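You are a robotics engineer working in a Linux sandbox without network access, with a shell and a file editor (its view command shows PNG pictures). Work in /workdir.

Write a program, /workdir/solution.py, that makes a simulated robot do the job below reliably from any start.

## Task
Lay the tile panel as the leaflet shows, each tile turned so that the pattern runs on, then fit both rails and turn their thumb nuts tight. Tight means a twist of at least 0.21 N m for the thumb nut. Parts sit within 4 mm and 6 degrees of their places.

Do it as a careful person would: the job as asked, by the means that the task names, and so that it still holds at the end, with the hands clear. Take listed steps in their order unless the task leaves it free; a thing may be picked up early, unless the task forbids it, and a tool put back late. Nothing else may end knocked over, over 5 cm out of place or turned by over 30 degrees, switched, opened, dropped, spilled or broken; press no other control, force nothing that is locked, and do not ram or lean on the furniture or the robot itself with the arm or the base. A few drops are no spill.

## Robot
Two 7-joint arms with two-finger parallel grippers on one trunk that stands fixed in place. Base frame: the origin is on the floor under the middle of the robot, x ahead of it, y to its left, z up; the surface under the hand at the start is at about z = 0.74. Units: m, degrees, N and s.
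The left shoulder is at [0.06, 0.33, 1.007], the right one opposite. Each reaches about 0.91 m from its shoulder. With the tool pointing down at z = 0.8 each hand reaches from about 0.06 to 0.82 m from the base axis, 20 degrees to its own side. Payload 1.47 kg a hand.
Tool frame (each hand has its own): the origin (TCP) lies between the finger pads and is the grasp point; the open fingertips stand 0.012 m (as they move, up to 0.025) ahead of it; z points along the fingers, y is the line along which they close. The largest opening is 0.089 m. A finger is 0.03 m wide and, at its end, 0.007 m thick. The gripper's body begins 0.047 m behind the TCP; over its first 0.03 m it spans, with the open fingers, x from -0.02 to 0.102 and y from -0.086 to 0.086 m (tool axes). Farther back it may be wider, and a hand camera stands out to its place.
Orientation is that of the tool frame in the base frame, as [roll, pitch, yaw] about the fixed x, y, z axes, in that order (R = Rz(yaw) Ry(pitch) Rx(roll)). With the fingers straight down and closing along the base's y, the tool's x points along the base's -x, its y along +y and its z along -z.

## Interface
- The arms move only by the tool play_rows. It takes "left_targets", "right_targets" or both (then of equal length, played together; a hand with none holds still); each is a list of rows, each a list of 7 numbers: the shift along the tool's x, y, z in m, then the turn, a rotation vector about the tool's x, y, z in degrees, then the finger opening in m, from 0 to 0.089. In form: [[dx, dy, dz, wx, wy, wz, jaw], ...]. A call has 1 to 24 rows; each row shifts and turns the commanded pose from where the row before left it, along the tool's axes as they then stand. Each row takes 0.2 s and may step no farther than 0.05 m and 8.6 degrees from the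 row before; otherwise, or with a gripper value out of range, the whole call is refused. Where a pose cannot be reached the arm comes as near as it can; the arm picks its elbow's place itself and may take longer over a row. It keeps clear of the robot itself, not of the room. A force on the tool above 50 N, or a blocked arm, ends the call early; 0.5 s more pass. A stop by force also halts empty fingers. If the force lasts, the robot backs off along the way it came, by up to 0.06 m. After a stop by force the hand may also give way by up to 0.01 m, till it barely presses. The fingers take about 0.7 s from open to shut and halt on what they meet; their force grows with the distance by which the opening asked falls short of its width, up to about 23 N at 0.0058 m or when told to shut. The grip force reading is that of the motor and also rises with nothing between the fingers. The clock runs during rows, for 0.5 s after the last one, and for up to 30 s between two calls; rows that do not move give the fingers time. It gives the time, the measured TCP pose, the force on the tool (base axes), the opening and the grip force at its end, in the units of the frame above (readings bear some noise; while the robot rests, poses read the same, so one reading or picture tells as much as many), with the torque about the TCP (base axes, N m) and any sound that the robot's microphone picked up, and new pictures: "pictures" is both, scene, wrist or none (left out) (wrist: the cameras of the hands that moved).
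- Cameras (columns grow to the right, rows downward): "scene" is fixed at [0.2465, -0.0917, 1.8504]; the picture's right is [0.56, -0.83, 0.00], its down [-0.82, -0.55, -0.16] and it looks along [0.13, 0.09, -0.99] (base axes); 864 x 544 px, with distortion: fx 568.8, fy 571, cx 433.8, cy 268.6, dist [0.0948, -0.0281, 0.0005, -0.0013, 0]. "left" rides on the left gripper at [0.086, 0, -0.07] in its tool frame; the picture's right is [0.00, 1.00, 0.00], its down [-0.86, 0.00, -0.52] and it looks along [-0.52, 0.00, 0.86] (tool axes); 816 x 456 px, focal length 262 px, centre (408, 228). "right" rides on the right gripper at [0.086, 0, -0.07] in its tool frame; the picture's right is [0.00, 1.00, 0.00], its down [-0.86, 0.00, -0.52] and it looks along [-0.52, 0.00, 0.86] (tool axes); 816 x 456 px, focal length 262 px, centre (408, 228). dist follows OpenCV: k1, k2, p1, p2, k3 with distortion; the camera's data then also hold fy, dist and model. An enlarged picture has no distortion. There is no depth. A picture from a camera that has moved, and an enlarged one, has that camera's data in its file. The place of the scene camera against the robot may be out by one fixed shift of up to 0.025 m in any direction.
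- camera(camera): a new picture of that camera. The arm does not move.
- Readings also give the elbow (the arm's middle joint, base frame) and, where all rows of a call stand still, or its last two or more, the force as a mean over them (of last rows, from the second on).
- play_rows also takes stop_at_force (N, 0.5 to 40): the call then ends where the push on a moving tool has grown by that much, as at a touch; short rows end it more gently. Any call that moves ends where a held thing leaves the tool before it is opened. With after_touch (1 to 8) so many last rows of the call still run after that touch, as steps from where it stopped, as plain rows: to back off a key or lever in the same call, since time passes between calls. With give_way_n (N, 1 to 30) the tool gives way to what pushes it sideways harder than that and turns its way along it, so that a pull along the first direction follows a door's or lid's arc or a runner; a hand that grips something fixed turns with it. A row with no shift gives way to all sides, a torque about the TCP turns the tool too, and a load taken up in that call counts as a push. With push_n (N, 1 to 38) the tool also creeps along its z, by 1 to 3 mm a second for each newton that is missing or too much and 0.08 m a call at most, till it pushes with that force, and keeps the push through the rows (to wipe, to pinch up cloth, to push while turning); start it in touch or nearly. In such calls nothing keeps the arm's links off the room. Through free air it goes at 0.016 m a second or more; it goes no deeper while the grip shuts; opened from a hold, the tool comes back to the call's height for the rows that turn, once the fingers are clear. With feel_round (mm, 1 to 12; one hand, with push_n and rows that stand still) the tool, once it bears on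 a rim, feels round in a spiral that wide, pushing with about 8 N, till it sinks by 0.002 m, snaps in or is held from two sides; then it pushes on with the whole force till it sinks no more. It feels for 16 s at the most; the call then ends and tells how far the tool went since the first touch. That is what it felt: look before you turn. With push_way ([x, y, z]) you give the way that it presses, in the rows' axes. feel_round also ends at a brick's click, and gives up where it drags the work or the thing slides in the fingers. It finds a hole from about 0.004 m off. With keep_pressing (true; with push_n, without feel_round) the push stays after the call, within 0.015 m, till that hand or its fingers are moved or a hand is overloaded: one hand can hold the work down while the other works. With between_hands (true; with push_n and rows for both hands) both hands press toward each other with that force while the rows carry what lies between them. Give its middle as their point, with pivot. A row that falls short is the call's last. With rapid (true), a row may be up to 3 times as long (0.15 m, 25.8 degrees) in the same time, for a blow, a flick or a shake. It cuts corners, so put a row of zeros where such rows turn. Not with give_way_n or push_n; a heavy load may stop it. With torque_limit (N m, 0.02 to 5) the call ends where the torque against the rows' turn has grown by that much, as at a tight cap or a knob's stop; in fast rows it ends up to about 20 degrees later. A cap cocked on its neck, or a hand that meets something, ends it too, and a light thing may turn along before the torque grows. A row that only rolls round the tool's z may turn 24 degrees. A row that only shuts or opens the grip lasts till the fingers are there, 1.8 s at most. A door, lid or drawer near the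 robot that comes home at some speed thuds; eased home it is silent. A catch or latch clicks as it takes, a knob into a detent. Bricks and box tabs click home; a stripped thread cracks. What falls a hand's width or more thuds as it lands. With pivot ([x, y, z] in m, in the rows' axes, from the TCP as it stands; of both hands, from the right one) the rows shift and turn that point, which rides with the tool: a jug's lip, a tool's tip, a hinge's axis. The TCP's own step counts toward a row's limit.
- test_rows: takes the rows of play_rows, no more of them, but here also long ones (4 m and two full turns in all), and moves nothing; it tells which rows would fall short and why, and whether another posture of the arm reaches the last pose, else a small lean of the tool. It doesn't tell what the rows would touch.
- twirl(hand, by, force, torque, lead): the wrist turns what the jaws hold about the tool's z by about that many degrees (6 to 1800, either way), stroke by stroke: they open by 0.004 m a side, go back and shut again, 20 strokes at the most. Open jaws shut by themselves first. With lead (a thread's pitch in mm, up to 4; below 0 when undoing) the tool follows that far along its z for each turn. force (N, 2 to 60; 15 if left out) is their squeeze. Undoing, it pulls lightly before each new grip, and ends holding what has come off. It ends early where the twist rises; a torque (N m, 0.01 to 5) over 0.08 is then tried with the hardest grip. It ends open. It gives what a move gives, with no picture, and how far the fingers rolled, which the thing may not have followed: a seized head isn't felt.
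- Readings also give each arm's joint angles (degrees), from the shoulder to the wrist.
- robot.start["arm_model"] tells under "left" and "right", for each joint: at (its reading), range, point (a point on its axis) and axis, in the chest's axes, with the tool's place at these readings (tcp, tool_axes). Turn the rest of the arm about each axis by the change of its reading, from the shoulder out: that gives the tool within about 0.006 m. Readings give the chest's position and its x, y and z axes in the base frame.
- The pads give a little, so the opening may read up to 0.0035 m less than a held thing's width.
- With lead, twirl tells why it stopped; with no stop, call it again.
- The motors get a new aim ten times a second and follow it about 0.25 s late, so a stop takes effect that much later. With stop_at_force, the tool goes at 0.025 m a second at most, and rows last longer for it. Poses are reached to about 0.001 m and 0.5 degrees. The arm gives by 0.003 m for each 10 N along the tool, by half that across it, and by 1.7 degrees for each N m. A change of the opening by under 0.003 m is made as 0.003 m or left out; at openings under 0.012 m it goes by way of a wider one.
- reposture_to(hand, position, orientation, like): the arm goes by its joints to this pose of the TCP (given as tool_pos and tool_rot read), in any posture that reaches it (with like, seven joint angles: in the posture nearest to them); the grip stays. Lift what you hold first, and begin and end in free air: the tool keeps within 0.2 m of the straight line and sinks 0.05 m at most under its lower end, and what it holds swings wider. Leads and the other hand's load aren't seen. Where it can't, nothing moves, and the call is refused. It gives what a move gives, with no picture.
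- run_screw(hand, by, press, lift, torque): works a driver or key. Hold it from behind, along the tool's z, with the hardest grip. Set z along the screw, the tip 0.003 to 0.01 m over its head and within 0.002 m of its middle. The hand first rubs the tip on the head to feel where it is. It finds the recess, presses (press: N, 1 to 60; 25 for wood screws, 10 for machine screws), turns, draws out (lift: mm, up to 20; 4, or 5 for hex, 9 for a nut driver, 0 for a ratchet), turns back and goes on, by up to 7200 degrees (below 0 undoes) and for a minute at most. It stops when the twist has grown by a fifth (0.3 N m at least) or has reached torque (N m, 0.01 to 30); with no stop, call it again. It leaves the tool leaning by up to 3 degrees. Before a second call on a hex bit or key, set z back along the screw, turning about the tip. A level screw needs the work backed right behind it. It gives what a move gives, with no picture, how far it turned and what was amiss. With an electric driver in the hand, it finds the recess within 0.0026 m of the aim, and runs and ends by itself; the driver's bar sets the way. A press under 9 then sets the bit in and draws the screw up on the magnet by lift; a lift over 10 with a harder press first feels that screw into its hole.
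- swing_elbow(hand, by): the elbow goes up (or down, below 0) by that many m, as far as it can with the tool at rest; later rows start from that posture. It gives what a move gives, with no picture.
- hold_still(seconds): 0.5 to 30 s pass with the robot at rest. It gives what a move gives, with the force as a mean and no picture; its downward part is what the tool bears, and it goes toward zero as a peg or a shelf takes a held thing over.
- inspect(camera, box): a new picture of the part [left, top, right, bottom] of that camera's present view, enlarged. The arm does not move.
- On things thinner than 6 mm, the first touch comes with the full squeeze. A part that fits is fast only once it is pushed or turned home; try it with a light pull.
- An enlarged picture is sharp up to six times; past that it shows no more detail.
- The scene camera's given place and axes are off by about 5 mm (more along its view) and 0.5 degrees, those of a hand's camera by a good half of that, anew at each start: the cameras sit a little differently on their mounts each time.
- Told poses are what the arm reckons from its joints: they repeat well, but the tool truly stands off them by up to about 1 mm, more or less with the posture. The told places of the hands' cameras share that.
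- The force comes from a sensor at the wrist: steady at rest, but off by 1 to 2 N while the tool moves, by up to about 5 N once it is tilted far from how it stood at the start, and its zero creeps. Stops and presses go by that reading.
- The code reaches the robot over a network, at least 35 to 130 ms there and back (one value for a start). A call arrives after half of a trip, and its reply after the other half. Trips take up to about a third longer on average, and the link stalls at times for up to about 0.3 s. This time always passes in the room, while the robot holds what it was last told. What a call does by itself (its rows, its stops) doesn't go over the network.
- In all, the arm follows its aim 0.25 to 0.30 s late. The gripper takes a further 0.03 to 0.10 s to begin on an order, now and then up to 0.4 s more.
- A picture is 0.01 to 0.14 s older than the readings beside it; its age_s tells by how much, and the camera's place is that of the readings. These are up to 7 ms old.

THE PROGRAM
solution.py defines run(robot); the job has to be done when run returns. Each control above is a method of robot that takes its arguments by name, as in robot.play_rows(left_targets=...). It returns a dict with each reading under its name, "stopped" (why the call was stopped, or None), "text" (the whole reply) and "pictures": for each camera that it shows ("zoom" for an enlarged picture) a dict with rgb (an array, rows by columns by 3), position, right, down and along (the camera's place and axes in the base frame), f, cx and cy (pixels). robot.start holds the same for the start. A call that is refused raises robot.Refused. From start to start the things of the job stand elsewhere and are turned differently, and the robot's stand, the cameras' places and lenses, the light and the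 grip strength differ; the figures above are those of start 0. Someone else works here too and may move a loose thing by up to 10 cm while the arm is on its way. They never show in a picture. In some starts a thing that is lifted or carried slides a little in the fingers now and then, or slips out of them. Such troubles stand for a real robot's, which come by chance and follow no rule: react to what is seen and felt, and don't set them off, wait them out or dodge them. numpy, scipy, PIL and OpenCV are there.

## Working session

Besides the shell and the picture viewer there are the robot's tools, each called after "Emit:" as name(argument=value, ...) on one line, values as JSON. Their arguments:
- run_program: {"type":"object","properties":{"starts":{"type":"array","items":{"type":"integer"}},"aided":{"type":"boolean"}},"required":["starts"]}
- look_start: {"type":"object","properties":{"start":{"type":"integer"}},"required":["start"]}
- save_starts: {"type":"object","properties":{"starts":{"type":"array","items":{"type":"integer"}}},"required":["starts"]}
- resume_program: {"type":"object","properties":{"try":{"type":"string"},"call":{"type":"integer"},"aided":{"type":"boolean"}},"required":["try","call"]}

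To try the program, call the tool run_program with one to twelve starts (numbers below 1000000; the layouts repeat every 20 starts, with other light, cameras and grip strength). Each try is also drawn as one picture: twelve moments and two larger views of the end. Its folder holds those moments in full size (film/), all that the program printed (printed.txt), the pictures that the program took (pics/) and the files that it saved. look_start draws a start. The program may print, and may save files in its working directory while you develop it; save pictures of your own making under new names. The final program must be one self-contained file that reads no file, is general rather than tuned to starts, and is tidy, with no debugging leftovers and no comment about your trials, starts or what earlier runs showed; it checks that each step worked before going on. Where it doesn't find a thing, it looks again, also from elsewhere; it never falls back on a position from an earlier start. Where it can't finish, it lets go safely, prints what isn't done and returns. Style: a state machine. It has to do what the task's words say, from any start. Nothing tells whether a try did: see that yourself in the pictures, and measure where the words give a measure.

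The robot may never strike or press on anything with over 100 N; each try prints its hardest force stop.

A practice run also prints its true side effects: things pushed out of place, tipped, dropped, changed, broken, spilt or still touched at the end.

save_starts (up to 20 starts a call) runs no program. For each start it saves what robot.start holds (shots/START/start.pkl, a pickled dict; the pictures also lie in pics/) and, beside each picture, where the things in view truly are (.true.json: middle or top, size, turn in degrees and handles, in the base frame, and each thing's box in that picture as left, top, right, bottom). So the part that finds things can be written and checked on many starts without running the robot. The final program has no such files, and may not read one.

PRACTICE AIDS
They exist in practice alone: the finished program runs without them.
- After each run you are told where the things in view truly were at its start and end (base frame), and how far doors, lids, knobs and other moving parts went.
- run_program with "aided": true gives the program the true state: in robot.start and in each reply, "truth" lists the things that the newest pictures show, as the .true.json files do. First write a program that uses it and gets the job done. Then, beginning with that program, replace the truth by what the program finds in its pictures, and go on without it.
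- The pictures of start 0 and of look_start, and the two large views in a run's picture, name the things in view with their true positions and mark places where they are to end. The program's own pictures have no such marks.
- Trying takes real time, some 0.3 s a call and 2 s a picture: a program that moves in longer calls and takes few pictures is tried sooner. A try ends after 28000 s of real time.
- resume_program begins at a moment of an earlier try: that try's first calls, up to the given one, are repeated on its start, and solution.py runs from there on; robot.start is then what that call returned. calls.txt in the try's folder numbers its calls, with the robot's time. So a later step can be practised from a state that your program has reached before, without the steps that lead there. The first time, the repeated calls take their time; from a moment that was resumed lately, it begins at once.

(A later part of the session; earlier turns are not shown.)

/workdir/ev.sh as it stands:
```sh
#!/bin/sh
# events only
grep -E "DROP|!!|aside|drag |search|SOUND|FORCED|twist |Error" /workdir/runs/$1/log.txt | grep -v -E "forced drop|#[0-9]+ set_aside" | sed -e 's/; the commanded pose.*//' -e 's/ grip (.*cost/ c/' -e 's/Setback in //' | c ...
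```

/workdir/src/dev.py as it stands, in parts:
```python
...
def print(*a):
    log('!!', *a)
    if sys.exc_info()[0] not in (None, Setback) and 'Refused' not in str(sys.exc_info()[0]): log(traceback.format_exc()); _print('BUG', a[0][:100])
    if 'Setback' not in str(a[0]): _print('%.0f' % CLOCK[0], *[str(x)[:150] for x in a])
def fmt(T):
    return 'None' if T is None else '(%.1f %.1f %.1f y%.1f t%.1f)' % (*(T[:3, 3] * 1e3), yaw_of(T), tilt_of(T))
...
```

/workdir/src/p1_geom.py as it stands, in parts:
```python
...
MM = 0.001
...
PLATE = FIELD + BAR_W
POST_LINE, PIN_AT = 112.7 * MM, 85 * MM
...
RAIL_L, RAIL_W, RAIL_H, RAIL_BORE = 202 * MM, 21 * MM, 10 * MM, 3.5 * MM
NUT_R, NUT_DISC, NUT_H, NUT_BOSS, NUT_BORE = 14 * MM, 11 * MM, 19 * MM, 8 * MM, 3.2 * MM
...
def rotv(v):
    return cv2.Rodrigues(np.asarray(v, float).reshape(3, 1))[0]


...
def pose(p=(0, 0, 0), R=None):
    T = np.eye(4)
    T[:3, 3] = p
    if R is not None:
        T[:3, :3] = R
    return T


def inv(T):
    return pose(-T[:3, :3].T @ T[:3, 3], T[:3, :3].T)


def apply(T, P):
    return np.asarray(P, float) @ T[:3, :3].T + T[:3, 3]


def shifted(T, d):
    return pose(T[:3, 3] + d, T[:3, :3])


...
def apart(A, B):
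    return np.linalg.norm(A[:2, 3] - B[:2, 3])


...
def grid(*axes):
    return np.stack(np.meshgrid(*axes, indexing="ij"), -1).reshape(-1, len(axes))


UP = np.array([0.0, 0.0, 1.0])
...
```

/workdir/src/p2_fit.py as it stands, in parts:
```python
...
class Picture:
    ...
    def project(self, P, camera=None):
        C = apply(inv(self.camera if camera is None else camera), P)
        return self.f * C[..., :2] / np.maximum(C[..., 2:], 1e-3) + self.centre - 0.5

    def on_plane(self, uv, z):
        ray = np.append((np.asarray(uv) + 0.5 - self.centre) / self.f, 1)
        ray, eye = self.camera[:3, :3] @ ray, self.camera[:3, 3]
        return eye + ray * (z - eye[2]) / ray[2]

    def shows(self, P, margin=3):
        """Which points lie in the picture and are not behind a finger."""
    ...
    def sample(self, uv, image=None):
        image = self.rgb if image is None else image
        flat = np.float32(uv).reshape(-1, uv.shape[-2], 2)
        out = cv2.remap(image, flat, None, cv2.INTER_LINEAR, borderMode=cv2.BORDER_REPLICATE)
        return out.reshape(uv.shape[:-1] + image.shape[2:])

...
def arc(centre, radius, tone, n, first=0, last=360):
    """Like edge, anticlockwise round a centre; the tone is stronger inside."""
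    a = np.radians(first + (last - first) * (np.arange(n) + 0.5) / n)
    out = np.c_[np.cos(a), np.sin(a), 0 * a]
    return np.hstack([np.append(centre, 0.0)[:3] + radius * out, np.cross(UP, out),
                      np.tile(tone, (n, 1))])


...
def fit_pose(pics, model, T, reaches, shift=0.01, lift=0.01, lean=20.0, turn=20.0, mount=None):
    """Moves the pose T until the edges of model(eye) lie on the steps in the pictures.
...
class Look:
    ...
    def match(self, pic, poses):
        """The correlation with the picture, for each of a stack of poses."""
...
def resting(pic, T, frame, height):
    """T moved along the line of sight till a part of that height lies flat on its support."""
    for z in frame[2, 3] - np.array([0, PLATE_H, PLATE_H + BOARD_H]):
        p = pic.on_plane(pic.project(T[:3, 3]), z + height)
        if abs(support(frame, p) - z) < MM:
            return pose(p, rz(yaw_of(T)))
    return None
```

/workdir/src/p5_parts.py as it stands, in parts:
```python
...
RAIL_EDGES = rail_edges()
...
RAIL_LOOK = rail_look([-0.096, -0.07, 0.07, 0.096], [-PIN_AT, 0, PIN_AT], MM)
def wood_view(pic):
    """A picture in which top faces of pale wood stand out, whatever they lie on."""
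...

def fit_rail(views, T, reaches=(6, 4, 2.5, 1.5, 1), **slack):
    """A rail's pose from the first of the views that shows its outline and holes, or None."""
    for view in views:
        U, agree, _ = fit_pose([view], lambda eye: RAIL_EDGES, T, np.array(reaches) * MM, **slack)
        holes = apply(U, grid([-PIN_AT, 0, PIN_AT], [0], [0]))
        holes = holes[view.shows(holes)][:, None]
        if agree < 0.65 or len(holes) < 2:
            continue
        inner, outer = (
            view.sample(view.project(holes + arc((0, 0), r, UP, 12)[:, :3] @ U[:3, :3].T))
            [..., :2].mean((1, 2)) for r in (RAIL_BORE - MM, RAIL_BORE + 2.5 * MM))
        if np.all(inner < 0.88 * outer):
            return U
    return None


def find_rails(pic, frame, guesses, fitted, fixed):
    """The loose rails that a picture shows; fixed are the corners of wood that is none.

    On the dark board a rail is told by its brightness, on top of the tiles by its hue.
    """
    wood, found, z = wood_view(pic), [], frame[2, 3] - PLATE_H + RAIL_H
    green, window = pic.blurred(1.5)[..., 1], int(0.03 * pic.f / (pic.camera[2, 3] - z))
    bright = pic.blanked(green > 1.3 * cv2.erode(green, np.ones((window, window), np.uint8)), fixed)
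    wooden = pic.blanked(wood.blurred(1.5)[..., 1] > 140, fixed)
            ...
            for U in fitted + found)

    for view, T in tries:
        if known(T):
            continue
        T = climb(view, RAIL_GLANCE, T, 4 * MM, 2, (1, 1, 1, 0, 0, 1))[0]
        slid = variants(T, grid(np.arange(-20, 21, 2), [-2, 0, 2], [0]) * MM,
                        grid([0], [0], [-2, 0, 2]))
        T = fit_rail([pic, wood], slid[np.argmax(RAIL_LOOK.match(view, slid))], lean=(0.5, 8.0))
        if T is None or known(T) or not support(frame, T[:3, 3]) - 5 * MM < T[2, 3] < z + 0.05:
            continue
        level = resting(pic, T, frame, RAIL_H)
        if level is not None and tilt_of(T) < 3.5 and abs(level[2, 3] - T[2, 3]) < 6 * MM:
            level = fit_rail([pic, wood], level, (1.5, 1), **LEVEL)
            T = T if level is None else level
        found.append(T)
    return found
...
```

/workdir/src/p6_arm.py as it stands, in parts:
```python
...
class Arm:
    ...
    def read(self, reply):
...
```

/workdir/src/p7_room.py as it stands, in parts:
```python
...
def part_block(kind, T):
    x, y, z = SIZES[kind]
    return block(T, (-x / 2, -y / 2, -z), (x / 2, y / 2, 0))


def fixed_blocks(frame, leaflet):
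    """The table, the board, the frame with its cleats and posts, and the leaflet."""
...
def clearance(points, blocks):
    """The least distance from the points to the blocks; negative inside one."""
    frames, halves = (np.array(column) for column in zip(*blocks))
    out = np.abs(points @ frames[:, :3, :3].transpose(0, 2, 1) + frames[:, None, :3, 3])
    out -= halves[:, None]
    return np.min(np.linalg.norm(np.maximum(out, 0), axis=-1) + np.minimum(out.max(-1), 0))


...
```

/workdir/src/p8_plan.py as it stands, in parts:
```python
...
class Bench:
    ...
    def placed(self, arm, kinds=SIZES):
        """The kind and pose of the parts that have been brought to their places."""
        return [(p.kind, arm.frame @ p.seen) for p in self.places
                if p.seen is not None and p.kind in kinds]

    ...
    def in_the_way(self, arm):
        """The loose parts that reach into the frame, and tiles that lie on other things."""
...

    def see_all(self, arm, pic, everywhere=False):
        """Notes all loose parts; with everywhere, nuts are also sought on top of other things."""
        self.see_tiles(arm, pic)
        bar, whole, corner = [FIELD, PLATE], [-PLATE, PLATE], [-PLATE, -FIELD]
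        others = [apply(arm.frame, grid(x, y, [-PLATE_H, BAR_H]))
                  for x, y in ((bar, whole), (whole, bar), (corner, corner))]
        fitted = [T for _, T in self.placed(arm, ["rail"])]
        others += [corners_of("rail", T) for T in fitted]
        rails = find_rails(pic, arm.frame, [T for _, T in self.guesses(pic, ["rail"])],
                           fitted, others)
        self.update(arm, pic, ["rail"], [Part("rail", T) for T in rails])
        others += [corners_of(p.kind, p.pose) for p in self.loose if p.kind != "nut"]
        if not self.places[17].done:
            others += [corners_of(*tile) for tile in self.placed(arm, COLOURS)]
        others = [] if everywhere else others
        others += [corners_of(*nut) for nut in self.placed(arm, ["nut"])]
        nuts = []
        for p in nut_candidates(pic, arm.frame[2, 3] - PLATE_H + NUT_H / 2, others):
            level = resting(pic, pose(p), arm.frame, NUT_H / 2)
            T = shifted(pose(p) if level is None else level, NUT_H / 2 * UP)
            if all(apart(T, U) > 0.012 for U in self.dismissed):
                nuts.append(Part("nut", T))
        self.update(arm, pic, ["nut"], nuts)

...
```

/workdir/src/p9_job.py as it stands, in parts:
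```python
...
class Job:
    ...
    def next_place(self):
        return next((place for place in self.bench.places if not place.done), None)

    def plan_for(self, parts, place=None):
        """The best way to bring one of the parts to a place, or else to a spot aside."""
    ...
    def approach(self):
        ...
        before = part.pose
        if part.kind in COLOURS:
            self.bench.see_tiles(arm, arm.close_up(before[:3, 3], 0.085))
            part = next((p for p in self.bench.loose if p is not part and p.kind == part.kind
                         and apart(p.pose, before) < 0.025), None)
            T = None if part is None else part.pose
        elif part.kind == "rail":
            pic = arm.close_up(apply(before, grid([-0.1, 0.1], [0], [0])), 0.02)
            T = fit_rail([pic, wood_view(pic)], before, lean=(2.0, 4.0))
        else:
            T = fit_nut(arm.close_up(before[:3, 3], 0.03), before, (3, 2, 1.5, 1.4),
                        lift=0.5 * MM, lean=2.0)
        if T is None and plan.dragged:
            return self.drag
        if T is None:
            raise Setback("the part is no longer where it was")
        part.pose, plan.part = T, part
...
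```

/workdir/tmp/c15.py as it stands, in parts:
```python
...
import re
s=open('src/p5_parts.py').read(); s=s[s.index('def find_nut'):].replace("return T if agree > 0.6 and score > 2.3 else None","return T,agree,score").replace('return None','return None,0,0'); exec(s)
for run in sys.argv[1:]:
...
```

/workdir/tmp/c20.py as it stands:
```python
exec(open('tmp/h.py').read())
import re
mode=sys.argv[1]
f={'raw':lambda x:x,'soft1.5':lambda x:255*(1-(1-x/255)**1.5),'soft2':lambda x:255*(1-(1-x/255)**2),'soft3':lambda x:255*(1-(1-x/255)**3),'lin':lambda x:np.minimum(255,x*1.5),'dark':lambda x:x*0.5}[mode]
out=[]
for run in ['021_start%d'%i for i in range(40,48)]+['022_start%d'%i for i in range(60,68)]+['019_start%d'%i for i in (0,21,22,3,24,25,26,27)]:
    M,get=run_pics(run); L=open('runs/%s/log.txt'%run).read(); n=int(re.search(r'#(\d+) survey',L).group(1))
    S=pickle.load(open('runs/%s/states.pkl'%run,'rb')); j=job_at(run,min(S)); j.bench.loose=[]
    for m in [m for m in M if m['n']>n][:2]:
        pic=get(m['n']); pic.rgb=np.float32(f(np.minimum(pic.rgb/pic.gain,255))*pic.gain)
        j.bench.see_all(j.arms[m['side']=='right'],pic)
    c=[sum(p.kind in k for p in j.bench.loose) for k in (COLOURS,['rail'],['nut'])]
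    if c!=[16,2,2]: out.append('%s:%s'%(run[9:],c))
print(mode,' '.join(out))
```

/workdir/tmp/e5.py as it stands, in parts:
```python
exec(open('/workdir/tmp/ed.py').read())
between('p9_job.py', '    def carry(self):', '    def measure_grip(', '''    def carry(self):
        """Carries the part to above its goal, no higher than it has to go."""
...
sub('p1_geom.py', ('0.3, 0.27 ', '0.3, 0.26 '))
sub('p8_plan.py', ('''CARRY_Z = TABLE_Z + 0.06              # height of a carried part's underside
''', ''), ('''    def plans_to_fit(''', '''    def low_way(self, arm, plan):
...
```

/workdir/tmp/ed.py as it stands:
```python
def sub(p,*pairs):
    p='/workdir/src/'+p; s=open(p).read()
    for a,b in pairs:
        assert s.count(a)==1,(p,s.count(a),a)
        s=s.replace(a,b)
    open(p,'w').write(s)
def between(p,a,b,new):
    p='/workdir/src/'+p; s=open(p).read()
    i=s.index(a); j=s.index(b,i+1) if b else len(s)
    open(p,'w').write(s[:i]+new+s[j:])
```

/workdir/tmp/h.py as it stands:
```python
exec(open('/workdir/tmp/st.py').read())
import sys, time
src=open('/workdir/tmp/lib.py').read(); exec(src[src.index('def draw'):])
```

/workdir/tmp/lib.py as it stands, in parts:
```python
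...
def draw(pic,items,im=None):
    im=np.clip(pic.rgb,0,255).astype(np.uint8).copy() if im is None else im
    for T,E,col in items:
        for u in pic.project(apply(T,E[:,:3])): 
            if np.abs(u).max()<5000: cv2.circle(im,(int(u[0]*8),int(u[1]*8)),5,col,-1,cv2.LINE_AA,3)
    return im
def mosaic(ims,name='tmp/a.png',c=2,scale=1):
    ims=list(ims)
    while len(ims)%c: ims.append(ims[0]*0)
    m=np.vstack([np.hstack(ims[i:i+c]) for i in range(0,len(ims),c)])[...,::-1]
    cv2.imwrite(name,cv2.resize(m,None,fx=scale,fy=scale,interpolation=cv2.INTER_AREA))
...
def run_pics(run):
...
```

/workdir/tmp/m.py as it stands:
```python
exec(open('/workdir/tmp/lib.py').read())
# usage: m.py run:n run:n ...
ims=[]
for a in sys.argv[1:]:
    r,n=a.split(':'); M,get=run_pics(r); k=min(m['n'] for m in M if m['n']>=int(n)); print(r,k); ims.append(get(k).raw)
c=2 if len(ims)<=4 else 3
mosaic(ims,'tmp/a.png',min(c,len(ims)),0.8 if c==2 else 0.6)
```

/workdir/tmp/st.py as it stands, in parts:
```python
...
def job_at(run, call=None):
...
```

```bash
cd /workdir && ./ev.sh 023_start81 | head -20; echo; grep -n -A14 "DROP" runs/023_start81/log.txt | tail -40 | cut -c1-200; echo ----; ./ev.sh 023_start82 | head -20; grep -n -A25 "DROP" runs/023_start82/log.txt | tail -45 | cut -c1-200; cat tmp/st.py; cat src/dev.py
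```

```text
 414.0 !! carry: the right arm did not arrive: stopped in row 4 (right hand): the held thing left the tool
 515.5 !! approach: the part is no longer where it was
 792.4 FORCED OFFSET
 929.2 DROP nut at (7.7 -42.0 44.7 y0.1 t0.3)
1019.4 plan right nut (490.3 -339.9 756.5 y-92.9 t54.3) -> aside (489.0 -180.0 771.1 y3.9 t4.3) c 12.9 gap None
1059.2 DROP nut at (-40.9 -350.8 18.6 y-36.9 t25.3)
1296.6    #679 stopped: the twist at the wrist rose to the torque asked for
1307.3 #686 nut_twist right
1317.2    twist 0.31994166274843844 [0.15, 0.1, 0.14, 0.17, 0.15, -0.03, -0.1, -0.11, -0.21, -0.22, -0.23, -0.27]
1375.1 #709 search left
1407.8 #712 search left
1444.9 #717 search right
1483.2 #722 search left
1522.7 #727 search right
1558.5 #732 search left
1593.6 #737 search right
1629.4 #742 search left
1666.4 #747 search right
1701.6 #752 search left
1736.1 #757 search right

368: 929.2 DROP nut at (7.7 -42.0 44.7 y0.1 t0.3)
369- 930.2 !! Setback in carry: forced drop
370- 930.2 #619 recover left
371- 932.8 #621 inspect left
372- 935.8   panel 15:0.5,0.2,0.2 16:0.0,0.0,0.0 17:0.0,0.0,0.0 loose 2
373- 935.8 #624 peek left
374- 959.5 #627 peek left
375- 985.1 plan right nut (491.5 -332.4 758.6 y0.0 t0.0) -> the right nut grip (0.0 0.0 19.8 y0.0 t0.0) open 43 cost 16.8 gap None
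376- 985.1 #630 examine_nut left
377-1019.4 plan right nut (490.3 -339.9 756.5 y-92.9 t54.3) -> aside (489.0 -180.0 771.1 y3.9 t4.3) grip (-8.9 0.6 10.5 y-3.9 t29.3) open 39 cost 12.9 gap None
378-1019.4 #639 approach right
379-1050.6   seen (490.4 -339.9 756.9 y-92.8 t54.1) truth-est [ 12.7 357.2  20.7] open 43
380-1050.6 #644 grasp right
381-1053.8    feel ok off [-0.1  0.2 -0.3] F [ 0.8 -0.2 -0.6]
382:1059.2 DROP nut at (-40.9 -350.8 18.6 y-36.9 t25.3)
383-1060.2 !! Setback in carry: forced drop
384-1060.2 #650 recover right
385-1066.7 plan right nut (484.3 -237.5 770.6 y0.0 t0.0) -> the right nut grip (0.0 0.0 16.3 y0.0 t0.0) open 43 cost 12.8 gap None
386-1066.7 #655 examine_nut right
387-1097.7 plan right nut (484.9 -238.4 770.8 y0.0 t0.8) -> the right nut grip (0.0 0.0 16.3 y0.0 t0.0) open 43 cost 12.8 gap None
388-1097.7 #662 approach right
389-1124.3   seen (484.9 -238.6 770.9 y0.0 t0.3) truth-est [ 19.1 263.5  10.6] open 43
390-1124.3 #667 grasp right
391-1127.3    feel ok off [-0.2 -0.3 -0.7] F [0.1 0.  0.2]
392-1128.8 #670 carry right
393-1135.2 #672 start_nut right
394-1135.2 #672 measure_grip right
395-1135.2   in hand (-0.36 0.24 -0.05 | -1.29 -0.94 -0.00) w 25.9 truth-est [ 24.7  37.1 -33.2]
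396-1138.3    feel HIT off [ 0.4 -0.   9.8] F [ 1.7  0.7 -1.2]
----
 139.1 DROP red at (-33.0 182.7 36.2 y-52.8 t0.2)
 814.5 FORCED OFFSET
 854.4 DROP rail at (62.6 -194.0 31.5 y45.1 t0.2)
 881.1 DROP rail at (26.1 -146.0 42.5 y124.8 t0.2)
 907.6 !! grasp: the fingers shut at 0.0 mm
 988.7 DROP rail at (52.0 189.5 36.7 y91.4 t0.2)
1012.6 DROP rail at (-20.3 111.8 41.1 y16.2 t5.1)
1019.1 #657 search left
1023.2 #660 search left
1031.8 #665 search right
1039.8 #670 search left
1047.0 #675 search right
1053.6 #680 search left
1060.0 #685 search right
1077.5 !! approach: the part is no longer where it was
1086.3 #703 search right
1092.5 #706 search right
1099.4 #711 search left
1104.8 #716 search right
1110.7 #721 search left
365- 929.0    feel ok off [-0.4  0.3 -0.6] F [ 0.   0.2 -0.1]
366- 930.2 #599 carry right
367- 939.5 #602 fit_rail right
368- 939.5 #602 measure_grip right
369- 939.5   in hand (0.15 0.13 -0.34 | 0.04 0.04 0.01) w 21.2 truth-est [-25.3  38.1 -29.7]
370- 942.5    feel HIT off [-0.1 -0.9 11.2] F [-0.2  0.1  0.1]
371- 947.1    #606 stopped: stopped in row 2 (right hand): it sank and bears again, or is held from two sides; the commanded pose is now the measured one
372- 947.1    #606 play_rows {'push_n': 3, 'feel_round': 3} right joints allow a turn about the tool's z of: [360.0, -50.0] / the right tool went since the first touch: [-0.0004, 0.0014, -0.0115] [[0.
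--
383: 988.7 DROP rail at (52.0 189.5 36.7 y91.4 t0.2)
384- 989.7 !! Setback in carry: forced drop
385- 989.7 #634 recover left
386- 995.7 #639 inspect left
387- 999.8   panel 15:-0.4,0.2,-0.1 16:0.0,0.0,0.0 loose 3
388- 999.8 plan left rail (578.4 139.4 776.6 y92.1 t8.4) -> the near rail grip (0.0 0.0 20.9 y0.0 t0.0) open 37 cost 13.3 gap None
389- 999.8 #642 approach left
390-1003.9   seen (578.1 139.2 776.9 y92.0 t8.6) truth-est [ -24.1 -111.4   -0. ] open 37
391-1003.9 #646 grasp left
392-1007.2    feel ok off [-0.1 -0.1  0.1] F [-0.3  0.1 -0.3]
393:1012.6 DROP rail at (-20.3 111.8 41.1 y16.2 t5.1)
394-1013.6 !! Setback in carry: forced drop
395-1013.6 #652 recover left
396-1016.1 #654 inspect left
397-1019.1   panel 15:-0.5,0.1,-0.0 16:0.0,0.0,0.0 loose 2
398-1019.1 #657 search left
399-1023.2   loose nut(559, 360) nut(704, -367)
400-1023.2 #660 search left
401-1031.8   loose nut(559, 360) nut(704, -367)
402-1031.8 #665 search right
403-1039.8   loose nut(704, -367) nut(552, 368)
404-1039.8 #670 search left
405-1047.0   loose nut(552, 368) nut(704, -369)
406-1047.0 #675 search right
407-1053.6   loose nut(704, -369) nut(558, 361)
408-1053.6 #680 search left
409-1060.0   loose nut(704, -369) nut(558, 361)
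410-1060.0 #685 search right
411-1067.5   loose nut(704, -369) rai(514, 80) nut(553, 360)
412-1067.5 plan right rail (514.0 80.2 803.9 y22.3 t2.5) -> the near rail grip (0.0 0.0 20.9 y0.0 t0.0) open 37 cost 20.4 gap None
413-1067.5 #690 approach left
414-1077.5 !! Setback in approach: the part is no longer where it was
415-1077.5 #695 recover right
416-1082.8 #700 inspect right
417-1086.3   panel 15:-0.7,0.3,-0.1 16:0.0,0.0,0.0 loose 2
418-1086.3 #703 search right
import pickle, glob, types
for f in sorted(glob.glob('/workdir/src/p[1-9]*.py')): exec(compile(open(f).read(), f, 'exec'))
np.set_printoptions(precision=1, suppress=True, linewidth=170)
def fmt(T):
    return 'None' if T is None else '(%.1f %.1f %.1f y%.1f t%.1f)' % (*(T[:3, 3] * 1e3), yaw_of(T), tilt_of(T))
def job_at(run, call=None):
    S = pickle.load(open('/workdir/runs/%s/states.pkl' % run, 'rb'))
    s = pickle.loads(S[call if call is not None else max(S)])
    j = Job(types.SimpleNamespace(start=s['start']))
    for a, v in zip(j.arms, s['arms']): a.frame, a.mount, a.gain, a.jaw, a.parked, a.aim = v
    j.arm = j.arms[s['arm']]; j.bench.leaflet = s['leaflet']
    for p, v in zip(j.bench.places, s['places']): vars(p).update({k: x for k, x in v.items() if k in ('seen', 'done', 'tries', 'pushes')})
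    j.bench.loose = [Part(**v) for v in s['loose']]
    return j


# ================================================================ development hooks
import sys, pickle, time, traceback, functools
np.set_printoptions(precision=1, suppress=True, linewidth=170)
LOG = open('log.txt', 'w')
_print = print
CLOCK = [0.0]
def log(*a):
    LOG.write('%6.1f ' % CLOCK[0] + ' '.join(str(x) for x in a) + '\n'); LOG.flush()
def print(*a):
    log('!!', *a)
    if sys.exc_info()[0] not in (None, Setback) and 'Refused' not in str(sys.exc_info()[0]): log(traceback.format_exc()); _print('BUG', a[0][:100])
    if 'Setback' not in str(a[0]): _print('%.0f' % CLOCK[0], *[str(x)[:150] for x in a])
def fmt(T):
    return 'None' if T is None else '(%.1f %.1f %.1f y%.1f t%.1f)' % (*(T[:3, 3] * 1e3), yaw_of(T), tilt_of(T))
def fmt6(D):
    return '(%.2f %.2f %.2f | %.2f %.2f %.2f)' % (*(D[:3, 3] * 1e3), *np.degrees(logr(D[:3, :3])))
TRUTH = [None]; META = []
class Spy:
    def __init__(s, robot): s.r = robot; s.n = 0
    def __getattr__(s, name):
        v = getattr(s.r, name)
        if name in ('start', 'Refused') or not callable(v): return v
        def call(**k):
            s.n += 1
            r = v(**k)
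            CLOCK[0] = r.get('time', CLOCK[0])
            if r.get('truth'): TRUTH[0] = r['truth']
            if r.get('stopped') and 'as much as was asked' not in r['stopped']: log('   #%d stopped:' % s.n, r['stopped'][:160])
            t = r.get('text', '')
            for line in t.split('\n'):
                if any(w in line.lower() for w in ('sound', 'heard', 'thud', 'click', 'crack')) and not line.lower().strip().endswith('none'): log('   #%d SOUND' % s.n, line[:200])
            if name in ('twirl',) or 'push_n' in k: log('   #%d' % s.n, name, {a: b for a, b in k.items() if 'targets' not in a}, ' / '.join(l for l in t.split('\n') if not l.startswith(('time', 'stopped', 'chest', 'left_', 'right_')))[:300], [r.get(a + '_tool_pos') for a in ('left', 'right') if k.get('hand') == a or a + '_targets' in k])
            return r
        return call
def _state(name):
    f = getattr(Job, name)
    @functools.wraps(f)
    def g(self, *a):
        if name != 'choose': log('#%d' % self.robot.n, name, self.arm.side)
        r = f(self, *a)
        h = HOOKS.get(name)
        if h: h(self, *a)
        return r
    setattr(Job, name, g)
def truth_near(T, h=0.016):
    c = [t for t in TRUTH[0] or [] if 'centre' in t]
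    if not c: return ''
    m = apply(T, [0, 0, -h / 2])
    t = min(c, key=lambda t: np.linalg.norm(np.array(t['centre']) - m))
    return 'truth-est %s' % np.round((np.array(t['centre']) - m) * 1e3, 1)
def h_cal(j):
    for a in j.arms:
        if a.frame is not None: log('  frame', a.side, fmt(a.frame), 'mount', fmt6(pose(a.mount[:3, 3] - CAMERA_MOUNT[:3, 3], a.mount[:3, :3] @ CAMERA_MOUNT[:3, :3].T)), a.gain)
    log('  leaflet', fmt(j.bench.leaflet))
def h_survey(j):
    log('  loose', ' '.join('%s%s' % (p.kind[:3], tuple(int(v) for v in p.pose[:2, 3] * 1e3)) for p in j.bench.loose))
def h_choose(j):
    p = j.plan
    if p: log('plan', p.arm.side, p.part.kind, fmt(p.part.pose), '->', p.place.name if p.place else ('drag ' if p.dragged else 'aside ') + fmt(p.goal), 'grip', fmt(p.grip @ pose(R=FLIP)), 'open %.0f cost %.1f' % (p.opening * 1e3, p.cost), 'gap', p.gap)
def h_approach(j):
    log('  seen', fmt(j.plan.part.pose), truth_near(j.plan.part.pose, SIZES[j.plan.part.kind][2]), 'open %.0f' % (j.plan.opening * 1e3)); j.g0 = j.plan.grip
def h_grip(j):
    log('  in hand', fmt6(inv(j.plan.grip) @ j.g0 if 0 else pose(inv(j.plan.grip)[:3, 3] - inv(j.g0)[:3, 3], inv(j.plan.grip)[:3, :3] @ j.g0[:3, :3])), 'w %.1f' % (j.arm.width * 1e3), truth_near(j.arm.tool @ inv(j.plan.grip), SIZES[j.plan.part.kind][2]))
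def h_inspect(j, arm):
    log('  panel', ' '.join(('%d:%.1f,%.1f,%.1f' % (i, *((p.seen - p.pose)[:2, 3] * 1e3), wrap(yaw_of(p.seen) - yaw_of(p.pose), 180)) if p.seen is not None else '%d:None' % i) for i, p in enumerate(j.bench.places) if p.tries and (not p.done or i == 15 or i % 4 == 3 and not j.bench.places[i + 1].tries or p.kind == 'rail' or j.bench.places[15].tries and not j.bench.places[15].done)), 'loose', len(j.bench.loose))
HOOKS = dict(calibrate=h_cal, survey=h_survey, search=h_survey, choose=h_choose, approach=h_approach, measure_grip=h_grip, inspect=h_inspect)
for _n in [n for n, f in vars(Job).items() if callable(f) and not n.startswith('_') and n not in ('run', 'use', 'view', 'look_again', 'look_at', 'let_go', 'next_place', 'plan_for', 'succeed', 'lower_over_stud', 'press_on') and not isinstance(f, staticmethod)]: _state(_n)
_feel = Arm.feel
def feel(self, T, *a, **k):
    r = _feel(self, T, *a, **k)
    log('   feel', 'HIT' if r else 'ok', 'off', (self.tool[:3, 3] - T[:3, 3]) * 1e3, 'F', self.force)
    return r
Arm.feel = feel
_tw = Job.nut_twist
def nut_twist(self):
    arm = self.arm; _play = arm.play; seen = []
    def play(*a, **k):
        r = _play(*a, **k); seen.append(round(float(arm.twist), 2)); return r
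    arm.play = play
    t = _tw(self)
    log('   twist', t, seen)
    if EXTRA and self.next_place() is self.bench.places[19]:
        seen.clear()
        for k in range(40): arm.play([arm.aim @ pose(R=rz(2))])
        log('   extra', seen)
    del arm.play
    return t
Job.nut_twist = nut_twist
EXTRA = False
_picture = Arm.picture
def picture(self, box=None):
    p = _picture(self, box)
    META.append(dict(n=self.robot.n, tool=p.tool, mount=p.mount, jaw=p.jaw, gain=self.gain, frame=self.frame, side=self.side, truth=TRUTH[0], f=p.f, c=p.centre))
    pickle.dump(META, open('meta.pkl', 'wb'))
    return p
Arm.picture = picture
RESUME = None
DROP = {}
UNDO = 0
RNG = [None]; DROPPED = {}
_carry = Job.carry
@functools.wraps(_carry)
def carry(self):
    plan, arm = self.plan, self.arm
    kind = 'tile' if plan.part.kind in COLOURS else plan.part.kind
    key = self.next_place().name
    if RNG[0].random() < DROP.get(kind, 0) and DROPPED.get(key, 0) < 2 and len(plan.way) > 3:
        DROPPED[key] = DROPPED.get(key, 0) + 1
        k = max(2, int(len(plan.way) * RNG[0].uniform(0.3, 1.0)))
        arm.move(plan.way[0], step=0.012); arm.play(plan.way[1:k])
        log('DROP', plan.part.kind, 'at', fmt(inv(arm.frame) @ arm.tool @ inv(plan.grip)))
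        arm.jaw = arm.width + 0.006; arm.play((plan.way[k:] + plan.way[-1:] * 2)[:2]); arm.jaw = 0
        arm.play([shifted(arm.aim, 0.01 * UP)], ) if 0 else None
        arm.jaw = arm.width; self.held = None
        raise Setback('forced drop')
    return _carry(self)
Job.carry = carry
_check = Job.check_nut
@functools.wraps(_check)
def check_nut(self):
    global NUT_TIGHT
    place = self.next_place()
    if place.tries == 1 and place.pushes == 0 and RNG[0].random() < UNDO:
        log('FORCED UNDO'); place.pushes = 2; keep, NUT_TIGHT = NUT_TIGHT, 9
        try: return _check(self)
        finally: NUT_TIGHT = keep
    return _check(self)
Job.check_nut = check_nut
MAXSET = 12
_rec = Job.recover
def recover(self):
    if self.setbacks > MAXSET: return None
    return _rec(self)
Job.recover = recover
_choose = Job.choose
def choose(self):
    b = self.bench
    STATES[self.robot.n] = pickle.dumps(dict(arms=[(a.frame, a.mount, a.gain, a.jaw, a.parked, a.aim) for a in self.arms], arm=self.arms.index(self.arm), places=[vars(p) for p in b.places], loose=[vars(p) for p in b.loose], leaflet=b.leaflet, start=START[0]))
    pickle.dump(STATES, open('states.pkl', 'wb'))
    return _choose(self)
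Job.choose = choose
STATES = {}; START = [None]
def make_job(robot):
    spy = Spy(robot); RNG[0] = np.random.default_rng(int(np.asarray(robot.start['pictures']['scene']['rgb']).sum()) if robot.start.get('pictures', {}).get('scene') else 1)
    if RESUME:
        s = pickle.loads(pickle.load(open('/workdir/runs/%s/states.pkl' % RESUME[0], 'rb'))[RESUME[1]])
        spy.start = {**s['start'], **{k: v for k, v in robot.start.items() if k != 'pictures' and v is not None}}
        spy.n = RESUME[1]
    START[0] = {k: spy.start[k] for k in spy.start if k not in ('pictures', 'truth', 'text')}
    START[0]['pictures'] = {k: dict(f=v['f'], cx=v['cx'], cy=v['cy'], rgb=np.zeros((456, 816, 0))) for k, v in spy.start['pictures'].items()}
    j = Job(spy)
    if RESUME:
        for a, v in zip(j.arms, s['arms']): a.frame, a.mount, a.gain, a.jaw, a.parked, a.aim = v
        j.arm = j.arms[s['arm']]; j.bench.leaflet = s['leaflet']
        for p, v in zip(j.bench.places, s['places']): vars(p).update({k: x for k, x in v.items() if k in ('seen', 'done', 'tries', 'pushes')})
        j.bench.loose = [Part(**v) for v in s['loose']]
        j.calibrate = j.choose
    return j
def run(robot):
    t0 = time.time()
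    try:
        j = make_job(robot); j.run()
    except Exception:
        print(traceback.format_exc()[-140:]); log(traceback.format_exc())
    log('real %.0f cpu %.0f' % (time.time() - t0, time.process_time()))
```

```bash
cd /workdir && python tmp/m.py 023_start81:622 023_start81:625 023_start81:628 023_start82:655 && cp tmp/a.png tmp/b.png; python tmp/m.py 023_start82:661 023_start82:686 023_start82:692 023_start82:701
```

```text
023_start81 624
023_start81 627
023_start81 630
023_start82 657
023_start82 665
023_start82 690
023_start82 695
023_start82 703
```

View /workdir/tmp/b.png

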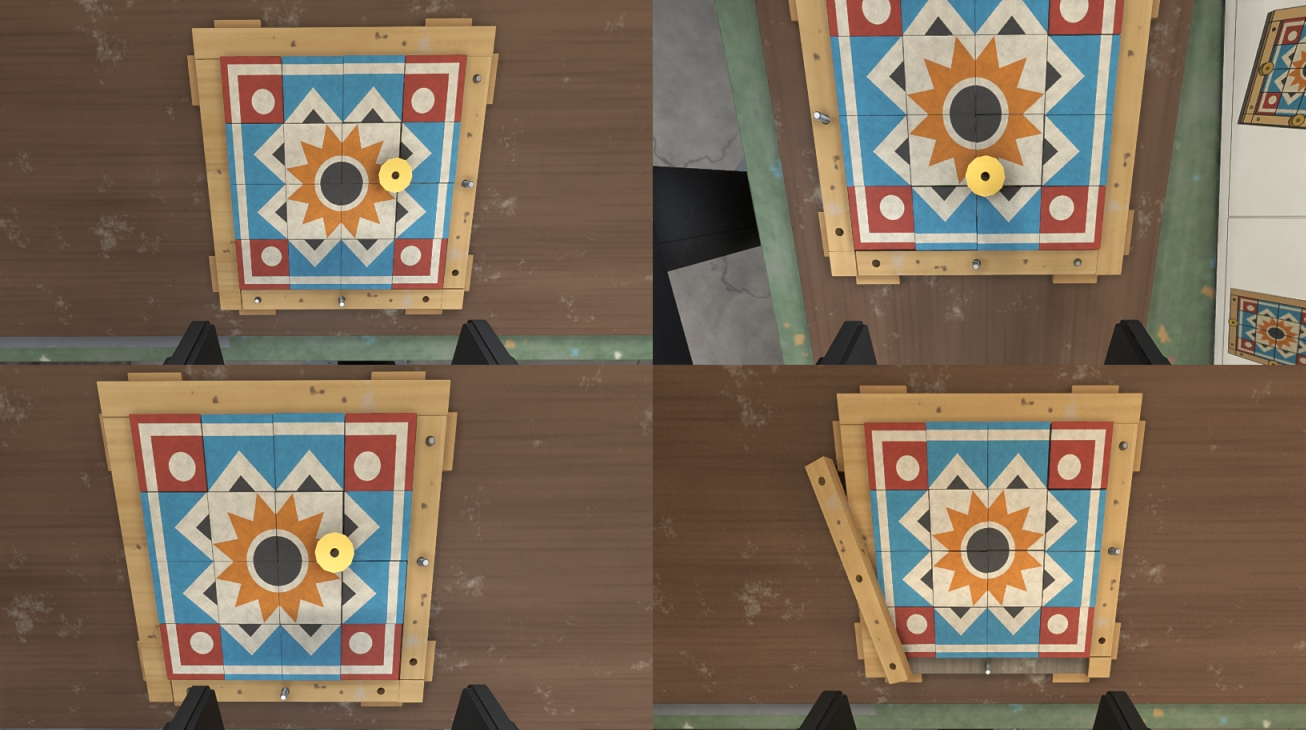

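View /workdir/tmp/a.png

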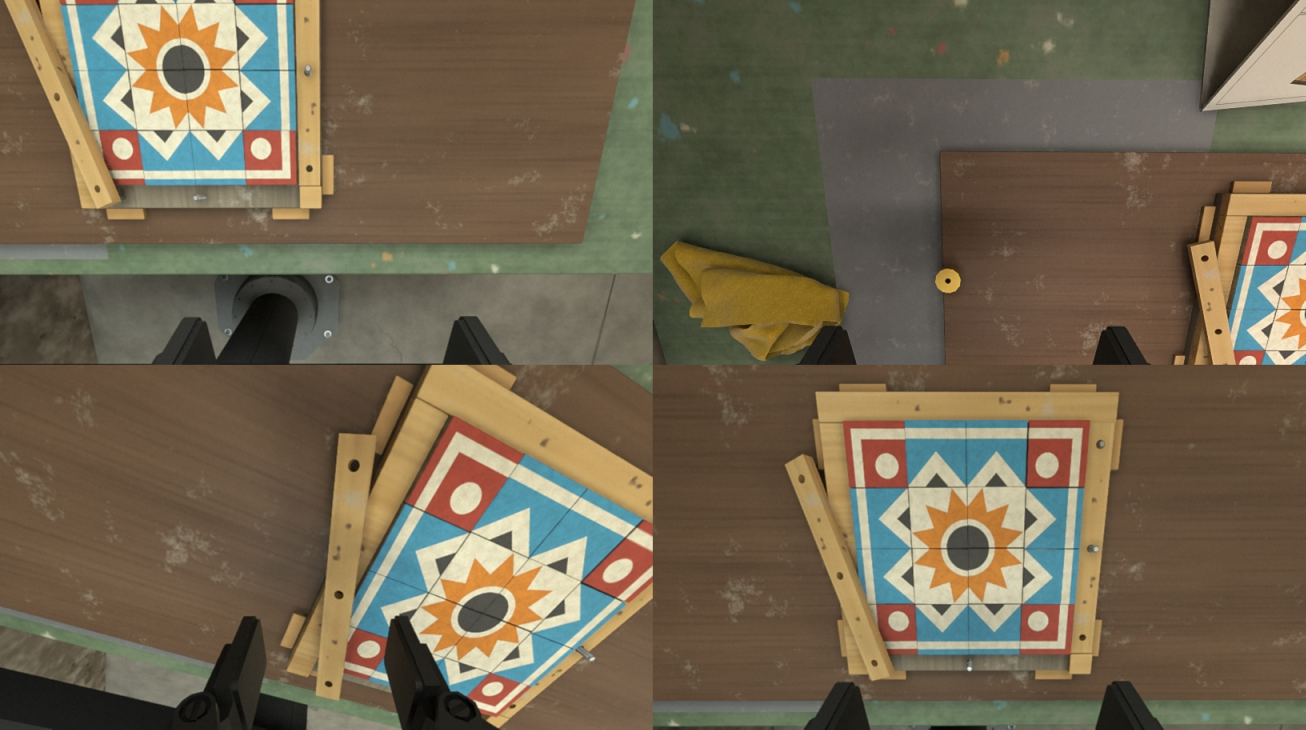

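```bash
cd /workdir && grep -h "   twist " runs/023_start8*/log.txt runs/022_start6*/log.txt | cut -c1-260; cat tmp/c10.py; cat tmp/ed.py
```

```text
1323.0    twist 0.30958821601873787 [-0.02, -0.27, -0.3]
1637.9    twist 0.3900157174950626 [-0.1, -0.29, -0.39]
1317.2    twist 0.31994166274843844 [0.15, 0.1, 0.14, 0.17, 0.15, -0.03, -0.1, -0.11, -0.21, -0.22, -0.23, -0.27]
1265.1    twist 0.31978394995408477 [-0.14, -0.23, -0.22, -0.18, -0.19, -0.25, -0.21, -0.26, -0.3]
1528.1    twist 0.3198543158441702 [-0.05, -0.21, -0.32]
1261.6    twist 0.3797323418480582 [-0.16, -0.39]
1477.4    twist 0.31080696227698273 [0.06, 0.08, 0.15, -0.01, -0.15, -0.16, -0.21, -0.22, -0.24, -0.31]
1242.3    twist 0.3102426362827962 [0.0, -0.01, 0.01, 0.05, 0.05, 0.09, 0.1, 0.01, -0.06, -0.2, -0.21, -0.31]
1459.8    twist 0.2704110922273569 [-0.02, -0.29, -0.29, -0.26, -0.2, -0.23, -0.25, -0.21, -0.22, -0.22, -0.23, -0.21, -0.2, -0.21, -0.19, -0.16, -0.12, -0.14, -0.17, -0.17, -0.14, -0.14, -0.12, -0.12, -0.09, -0.08, -0.07, -0.03, -0.05, -0.04]
1362.6    twist 0.27990038646097815 [0.03, -0.29, -0.18, -0.2, -0.27, -0.25, -0.25, -0.26, -0.24, -0.23, -0.23, -0.2, -0.18, -0.18, -0.19, -0.11, -0.15, -0.19, -0.14, -0.17, -0.12, -0.16, -0.17, -0.12, -0.12, -0.01, -0.14, -0.14, -0.14, -0.12]
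1677.7    twist 0.2700575668779733 [-0.02, -0.26, -0.26, -0.25, -0.24, -0.22, -0.27, -0.26, -0.25, -0.23, -0.21, -0.19, -0.22, -0.18, -0.21, -0.16, -0.18, -0.2, -0.2, -0.16, -0.18, -0.19, -0.17, -0.14, -0.14, -0.15, -0.15, -0.12, -0.13, -0.13]
1476.2    twist 0.3198354145524637 [0.09, -0.08, -0.07, -0.02, -0.04, -0.03, -0.02, 0.05, 0.05, 0.05, 0.06, -0.13, -0.21, -0.1, -0.32]
1899.6    twist 0.3196032981555436 [-0.06, -0.21, -0.32]
2156.6    twist 0.3397967924246504 [-0.12, -0.35]
1154.9    twist 0.3302189870024189 [0.02, 0.07, 0.06, 0.1, 0.1, -0.03, -0.08, -0.16, -0.24, -0.27, -0.33]
1446.4    twist 0.40024166579664244 [-0.09, -0.4]
1319.2    twist 0.3999822358680651 [0.04, -0.08, -0.06, -0.06, -0.05, -0.04, 0.01, 0.0, 0.05, 0.06, 0.01, -0.18, -0.24, -0.27, -0.28, -0.29, -0.4]
1189.8    twist 0.3199547489970494 [-0.1, -0.24, -0.3, -0.29, -0.34]
exec(open('tmp/h.py').read())
ims=[]
for run,t in (('021_start40',None),('021_start42',None),('021_start44',None),('021_start45',None),('021_start46',None),('021_start47',None)):
    M,get=run_pics(run); m=M[-1]; p=get(m['n']); F=m['frame']; j=job_at(run)
    arm=j.arms[m['side']=='right']; j.bench.loose=[q for q in j.bench.loose if q.kind!='rail' or apart(q.pose,F)>0.2]
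    j.bench.see_all(arm,p)
    R=[q for q in j.bench.loose if q.kind=='rail']
    print(run,[(q.kind,fmt(inv(F)@q.pose)) for q in j.bench.in_the_way(arm)], len(R))
    ims.append(draw(p,[(q.pose,RAIL_EDGES,(0,255,0)) for q in R]))
mosaic(ims,'tmp/a.png',3,0.62)
def sub(p,*pairs):
    p='/workdir/src/'+p; s=open(p).read()
    for a,b in pairs:
        assert s.count(a)==1,(p,s.count(a),a)
        s=s.replace(a,b)
    open(p,'w').write(s)
def between(p,a,b,new):
    p='/workdir/src/'+p; s=open(p).read()
    i=s.index(a); j=s.index(b,i+1) if b else len(s)
    open(p,'w').write(s[:i]+new+s[j:])
```

```bash
cd /workdir && rm -rf tmp/src_023 && cp -r src tmp/src_023 && cat > tmp/e1.py <<'EOF'
exec(open('tmp/ed.py').read())
between('p5_parts.py','def fit_rail(','def find_rails(','''def rail_outline(eye):
    """The rail's edges if the long side toward eye is as bright as the top face."""
    edges = RAIL_EDGES.copy()
    edges[(np.abs(edges[:, 1]) > 0.499 * RAIL_W) & (edges[:, 1] * (eye[1] - edges[:, 1]) > 0),
          2] = -RAIL_H
    return edges


def fit_rail(views, T, reaches=(6, 4, 2.5, 1.5, 1), model=lambda eye: RAIL_EDGES, **slack):
    """A rail's pose from the first of the views that shows its outline and holes, or None."""
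    for view in views:
        U, agree, _ = fit_pose([view], model, T, np.array(reaches) * MM, **slack)
        holes = apply(U, grid([-PIN_AT, 0, PIN_AT], [0], [0]))
        holes = holes[view.shows(holes)][:, None]
        if agree < 0.65 or len(holes) < 2:
            continue
        inner, outer = (
            view.sample(view.project(holes + arc((0, 0), r, UP, 12)[:, :3] @ U[:3, :3].T))
            [..., :2].mean((1, 2)) for r in (RAIL_BORE - MM, RAIL_BORE + 2.5 * MM))
        if np.all(inner < 0.88 * outer):
            return U
    return None


def fit_lying_rail(views, T, frame, lean):
    """Like fit_rail; a rail that lies partly on the frame may also be rolled to one side."""
    U = fit_rail(views, T, lean=lean)
    on_frame = np.abs(apply(inv(frame), T[:3, 3])[:2]).max() < PLATE + 0.04
    for roll in (0, 0.35, -0.35) if on_frame else ():
        if U is None:
            rolled = T @ pose(-RAIL_H / 2 * UP, rotv([roll, 0, 0])) @ pose(RAIL_H / 2 * UP)
            U = fit_rail(views, rolled, model=rail_outline, lean=(12.0, 8.0))
    return U


''')
sub('p5_parts.py',('T = fit_rail([pic, wood], slid[np.argmax(RAIL_LOOK.match(view, slid))], lean=(0.5, 8.0))',
 'T = slid[np.argmax(RAIL_LOOK.match(view, slid))]\n        T = fit_lying_rail([pic, wood], T, frame, (0.5, 8.0))'))
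sub('p9_job.py',('T = fit_rail([pic, wood_view(pic)], before, lean=(2.0, 4.0))','T = fit_lying_rail([pic, wood_view(pic)], before, arm.frame, (2.0, 4.0))'))
sub('p8_plan.py',('''            level = resting(pic, pose(p), arm.frame, NUT_H / 2)
            T = shifted(pose(p) if level is None else level, NUT_H / 2 * UP)
''','''            T = self.nut_resting(arm, pic, p)
'''),('''    def see_all(self''','''    def nut_resting(self, arm, pic, p):
        """An upright nut on the line of sight through p, on whatever is known to lie there."""
        blocks = fixed_blocks(arm.frame, None)[:3] + [part_block(*q) for q in self.placed(arm)]
        for z in arm.frame[2, 3] + np.arange(-24.5, 20) * MM:
            middle = pic.on_plane(pic.project(p), z + NUT_H / 2)
            if clearance(middle[None] - NUT_H / 2 * UP, blocks) > 0:
                break
        return pose(middle + NUT_H / 2 * UP)

    def see_all(self'''))
EOF
python tmp/e1.py && cat > tmp/c21.py <<'EOF'
exec(open('tmp/h.py').read())
ims=[]
for run,ns in (('023_start82',(657,665,690,695,703)),('023_start81',(624,627,630))):
    M,get=run_pics(run)
    for n in ns:
        m=[m for m in M if m['n']==n][0]; p=get(n); F=m['frame']; j=job_at(run,657 if '82' in run else 624)
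        arm=j.arms[m['side']=='right']; j.bench.loose=[q for q in j.bench.loose if apart(q.pose,F)>0.2]
        t=time.time(); j.bench.see_all(arm,p)
        R=[q for q in j.bench.loose if q.kind=='rail']
        print(run,n,[(q.kind,fmt(inv(F)@q.pose)) for q in j.bench.in_the_way(arm)], len(R), '%.1f s'%(time.time()-t))
        pl=j.plan_for(j.bench.in_the_way(arm), j.next_place())
        if pl: print('   plan',pl.arm.side,pl.place and pl.place.name,pl.cost,pl.dragged)
        if '82' in run: ims.append(draw(p,[(q.pose,RAIL_EDGES,(0,255,0)) for q in R]))
mosaic(ims,'tmp/a.png',3,0.62)
EOF
python tmp/c21.py
```

```text
023_start82 657 [('rail', '(-23.5 117.5 18.0 y17.1 t14.0)')] 1 0.5 s
   plan right the near rail 14.702697869036987 False
023_start82 665 [('rail', '(-22.6 116.7 22.1 y17.7 t14.9)')] 1 0.8 s
   plan right the near rail 12.78388588362779 False
023_start82 690 [('rail', '(-14.0 129.9 40.3 y22.3 t2.5)')] 1 0.6 s
   plan right the near rail 12.893841354268327 False
023_start82 695 [] 0 1.0 s
023_start82 703 [('rail', '(-22.8 115.4 22.9 y18.3 t15.3)')] 1 1.0 s
   plan right the near rail 12.776106821121815 False
023_start81 624 [('nut', '(6.7 -45.9 35.5 y0.0 t0.0)')] 0 0.4 s
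   plan left the right nut 14.213236141685234 False
023_start81 627 [('nut', '(8.3 -42.6 35.5 y0.0 t0.0)')] 0 0.5 s
   plan left the right nut 14.21077114935277 False
023_start81 630 [('nut', '(6.5 -44.1 35.5 y0.0 t0.0)')] 0 0.2 s
   plan left the right nut 14.202059606665095 False
```

View /workdir/tmp/a.png

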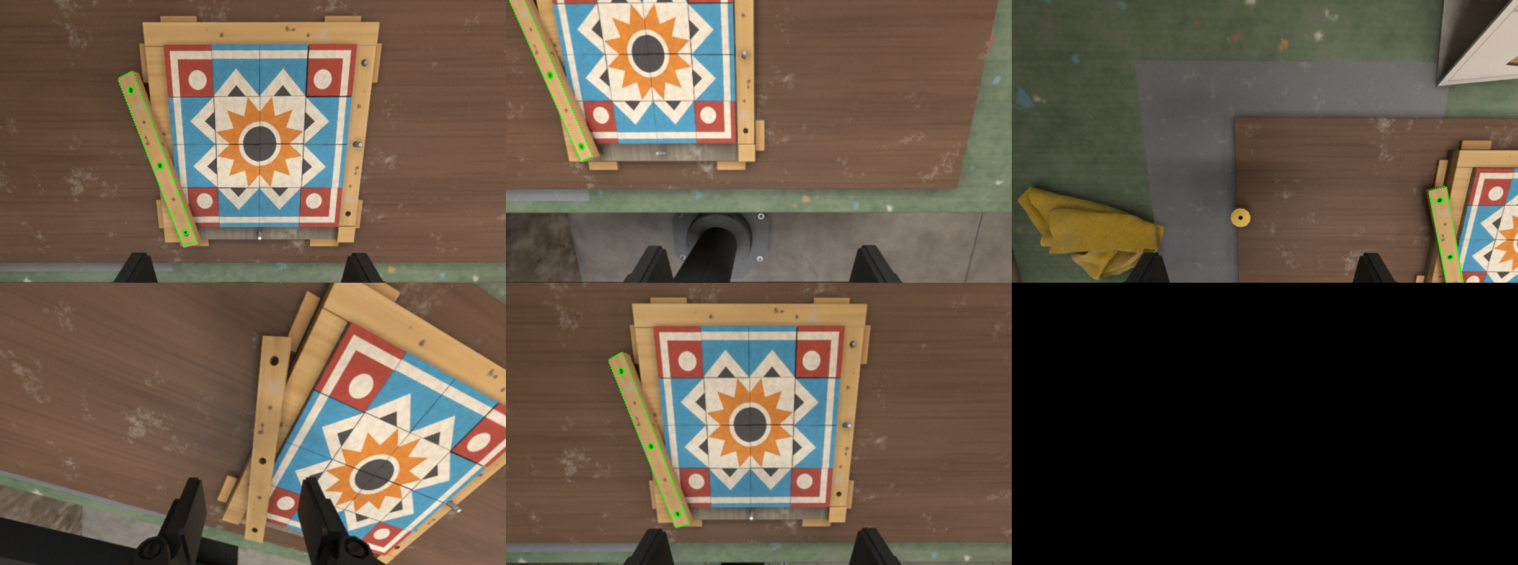

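```bash
cd /workdir && cat > tmp/c22.py <<'EOF'
exec(open('tmp/h.py').read())
M,get=run_pics('023_start82')
m=[m for m in M if m['n']==657][0]; p=get(657); F=m['frame']; j=job_at('023_start82',657)
arm=j.arms[0]; j.bench.see_all(arm,p); T=[q for q in j.bench.in_the_way(arm)][0].pose
p=get(695); m=p.m; F2=m['frame']
U=fit_lying_rail([p,wood_view(p)],T,F2,(2.0,4.0)); print(fmt(inv(F)@T), U is not None and fmt(inv(F2)@U))
EOF
python tmp/c22.py; python tmp/c10.py; python tmp/c20.py raw 2>&1 | tail -12
```

```text
(-23.5 117.5 18.0 y17.1 t14.0) (-23.1 115.5 23.2 y18.5 t14.9)
021_start40 [('rail', '(14.1 138.0 17.7 y101.8 t11.3)')] 2
021_start42 [('rail', '(-52.4 67.7 25.4 y90.6 t0.5)')] 2
021_start44 [('rail', '(-39.1 86.0 25.8 y89.8 t0.1)')] 2
021_start45 [('rail', '(45.0 -174.6 0.4 y27.1 t3.0)'), ('rail', '(23.3 -44.7 26.5 y47.3 t0.1)')] 3
021_start46 [('rail', '(20.3 -141.1 10.6 y11.7 t6.9)'), ('rail', '(30.0 -23.1 26.6 y61.5 t0.1)')] 3
021_start47 [('rail', '(-77.1 100.6 26.3 y45.5 t0.3)')] 1
raw 
```

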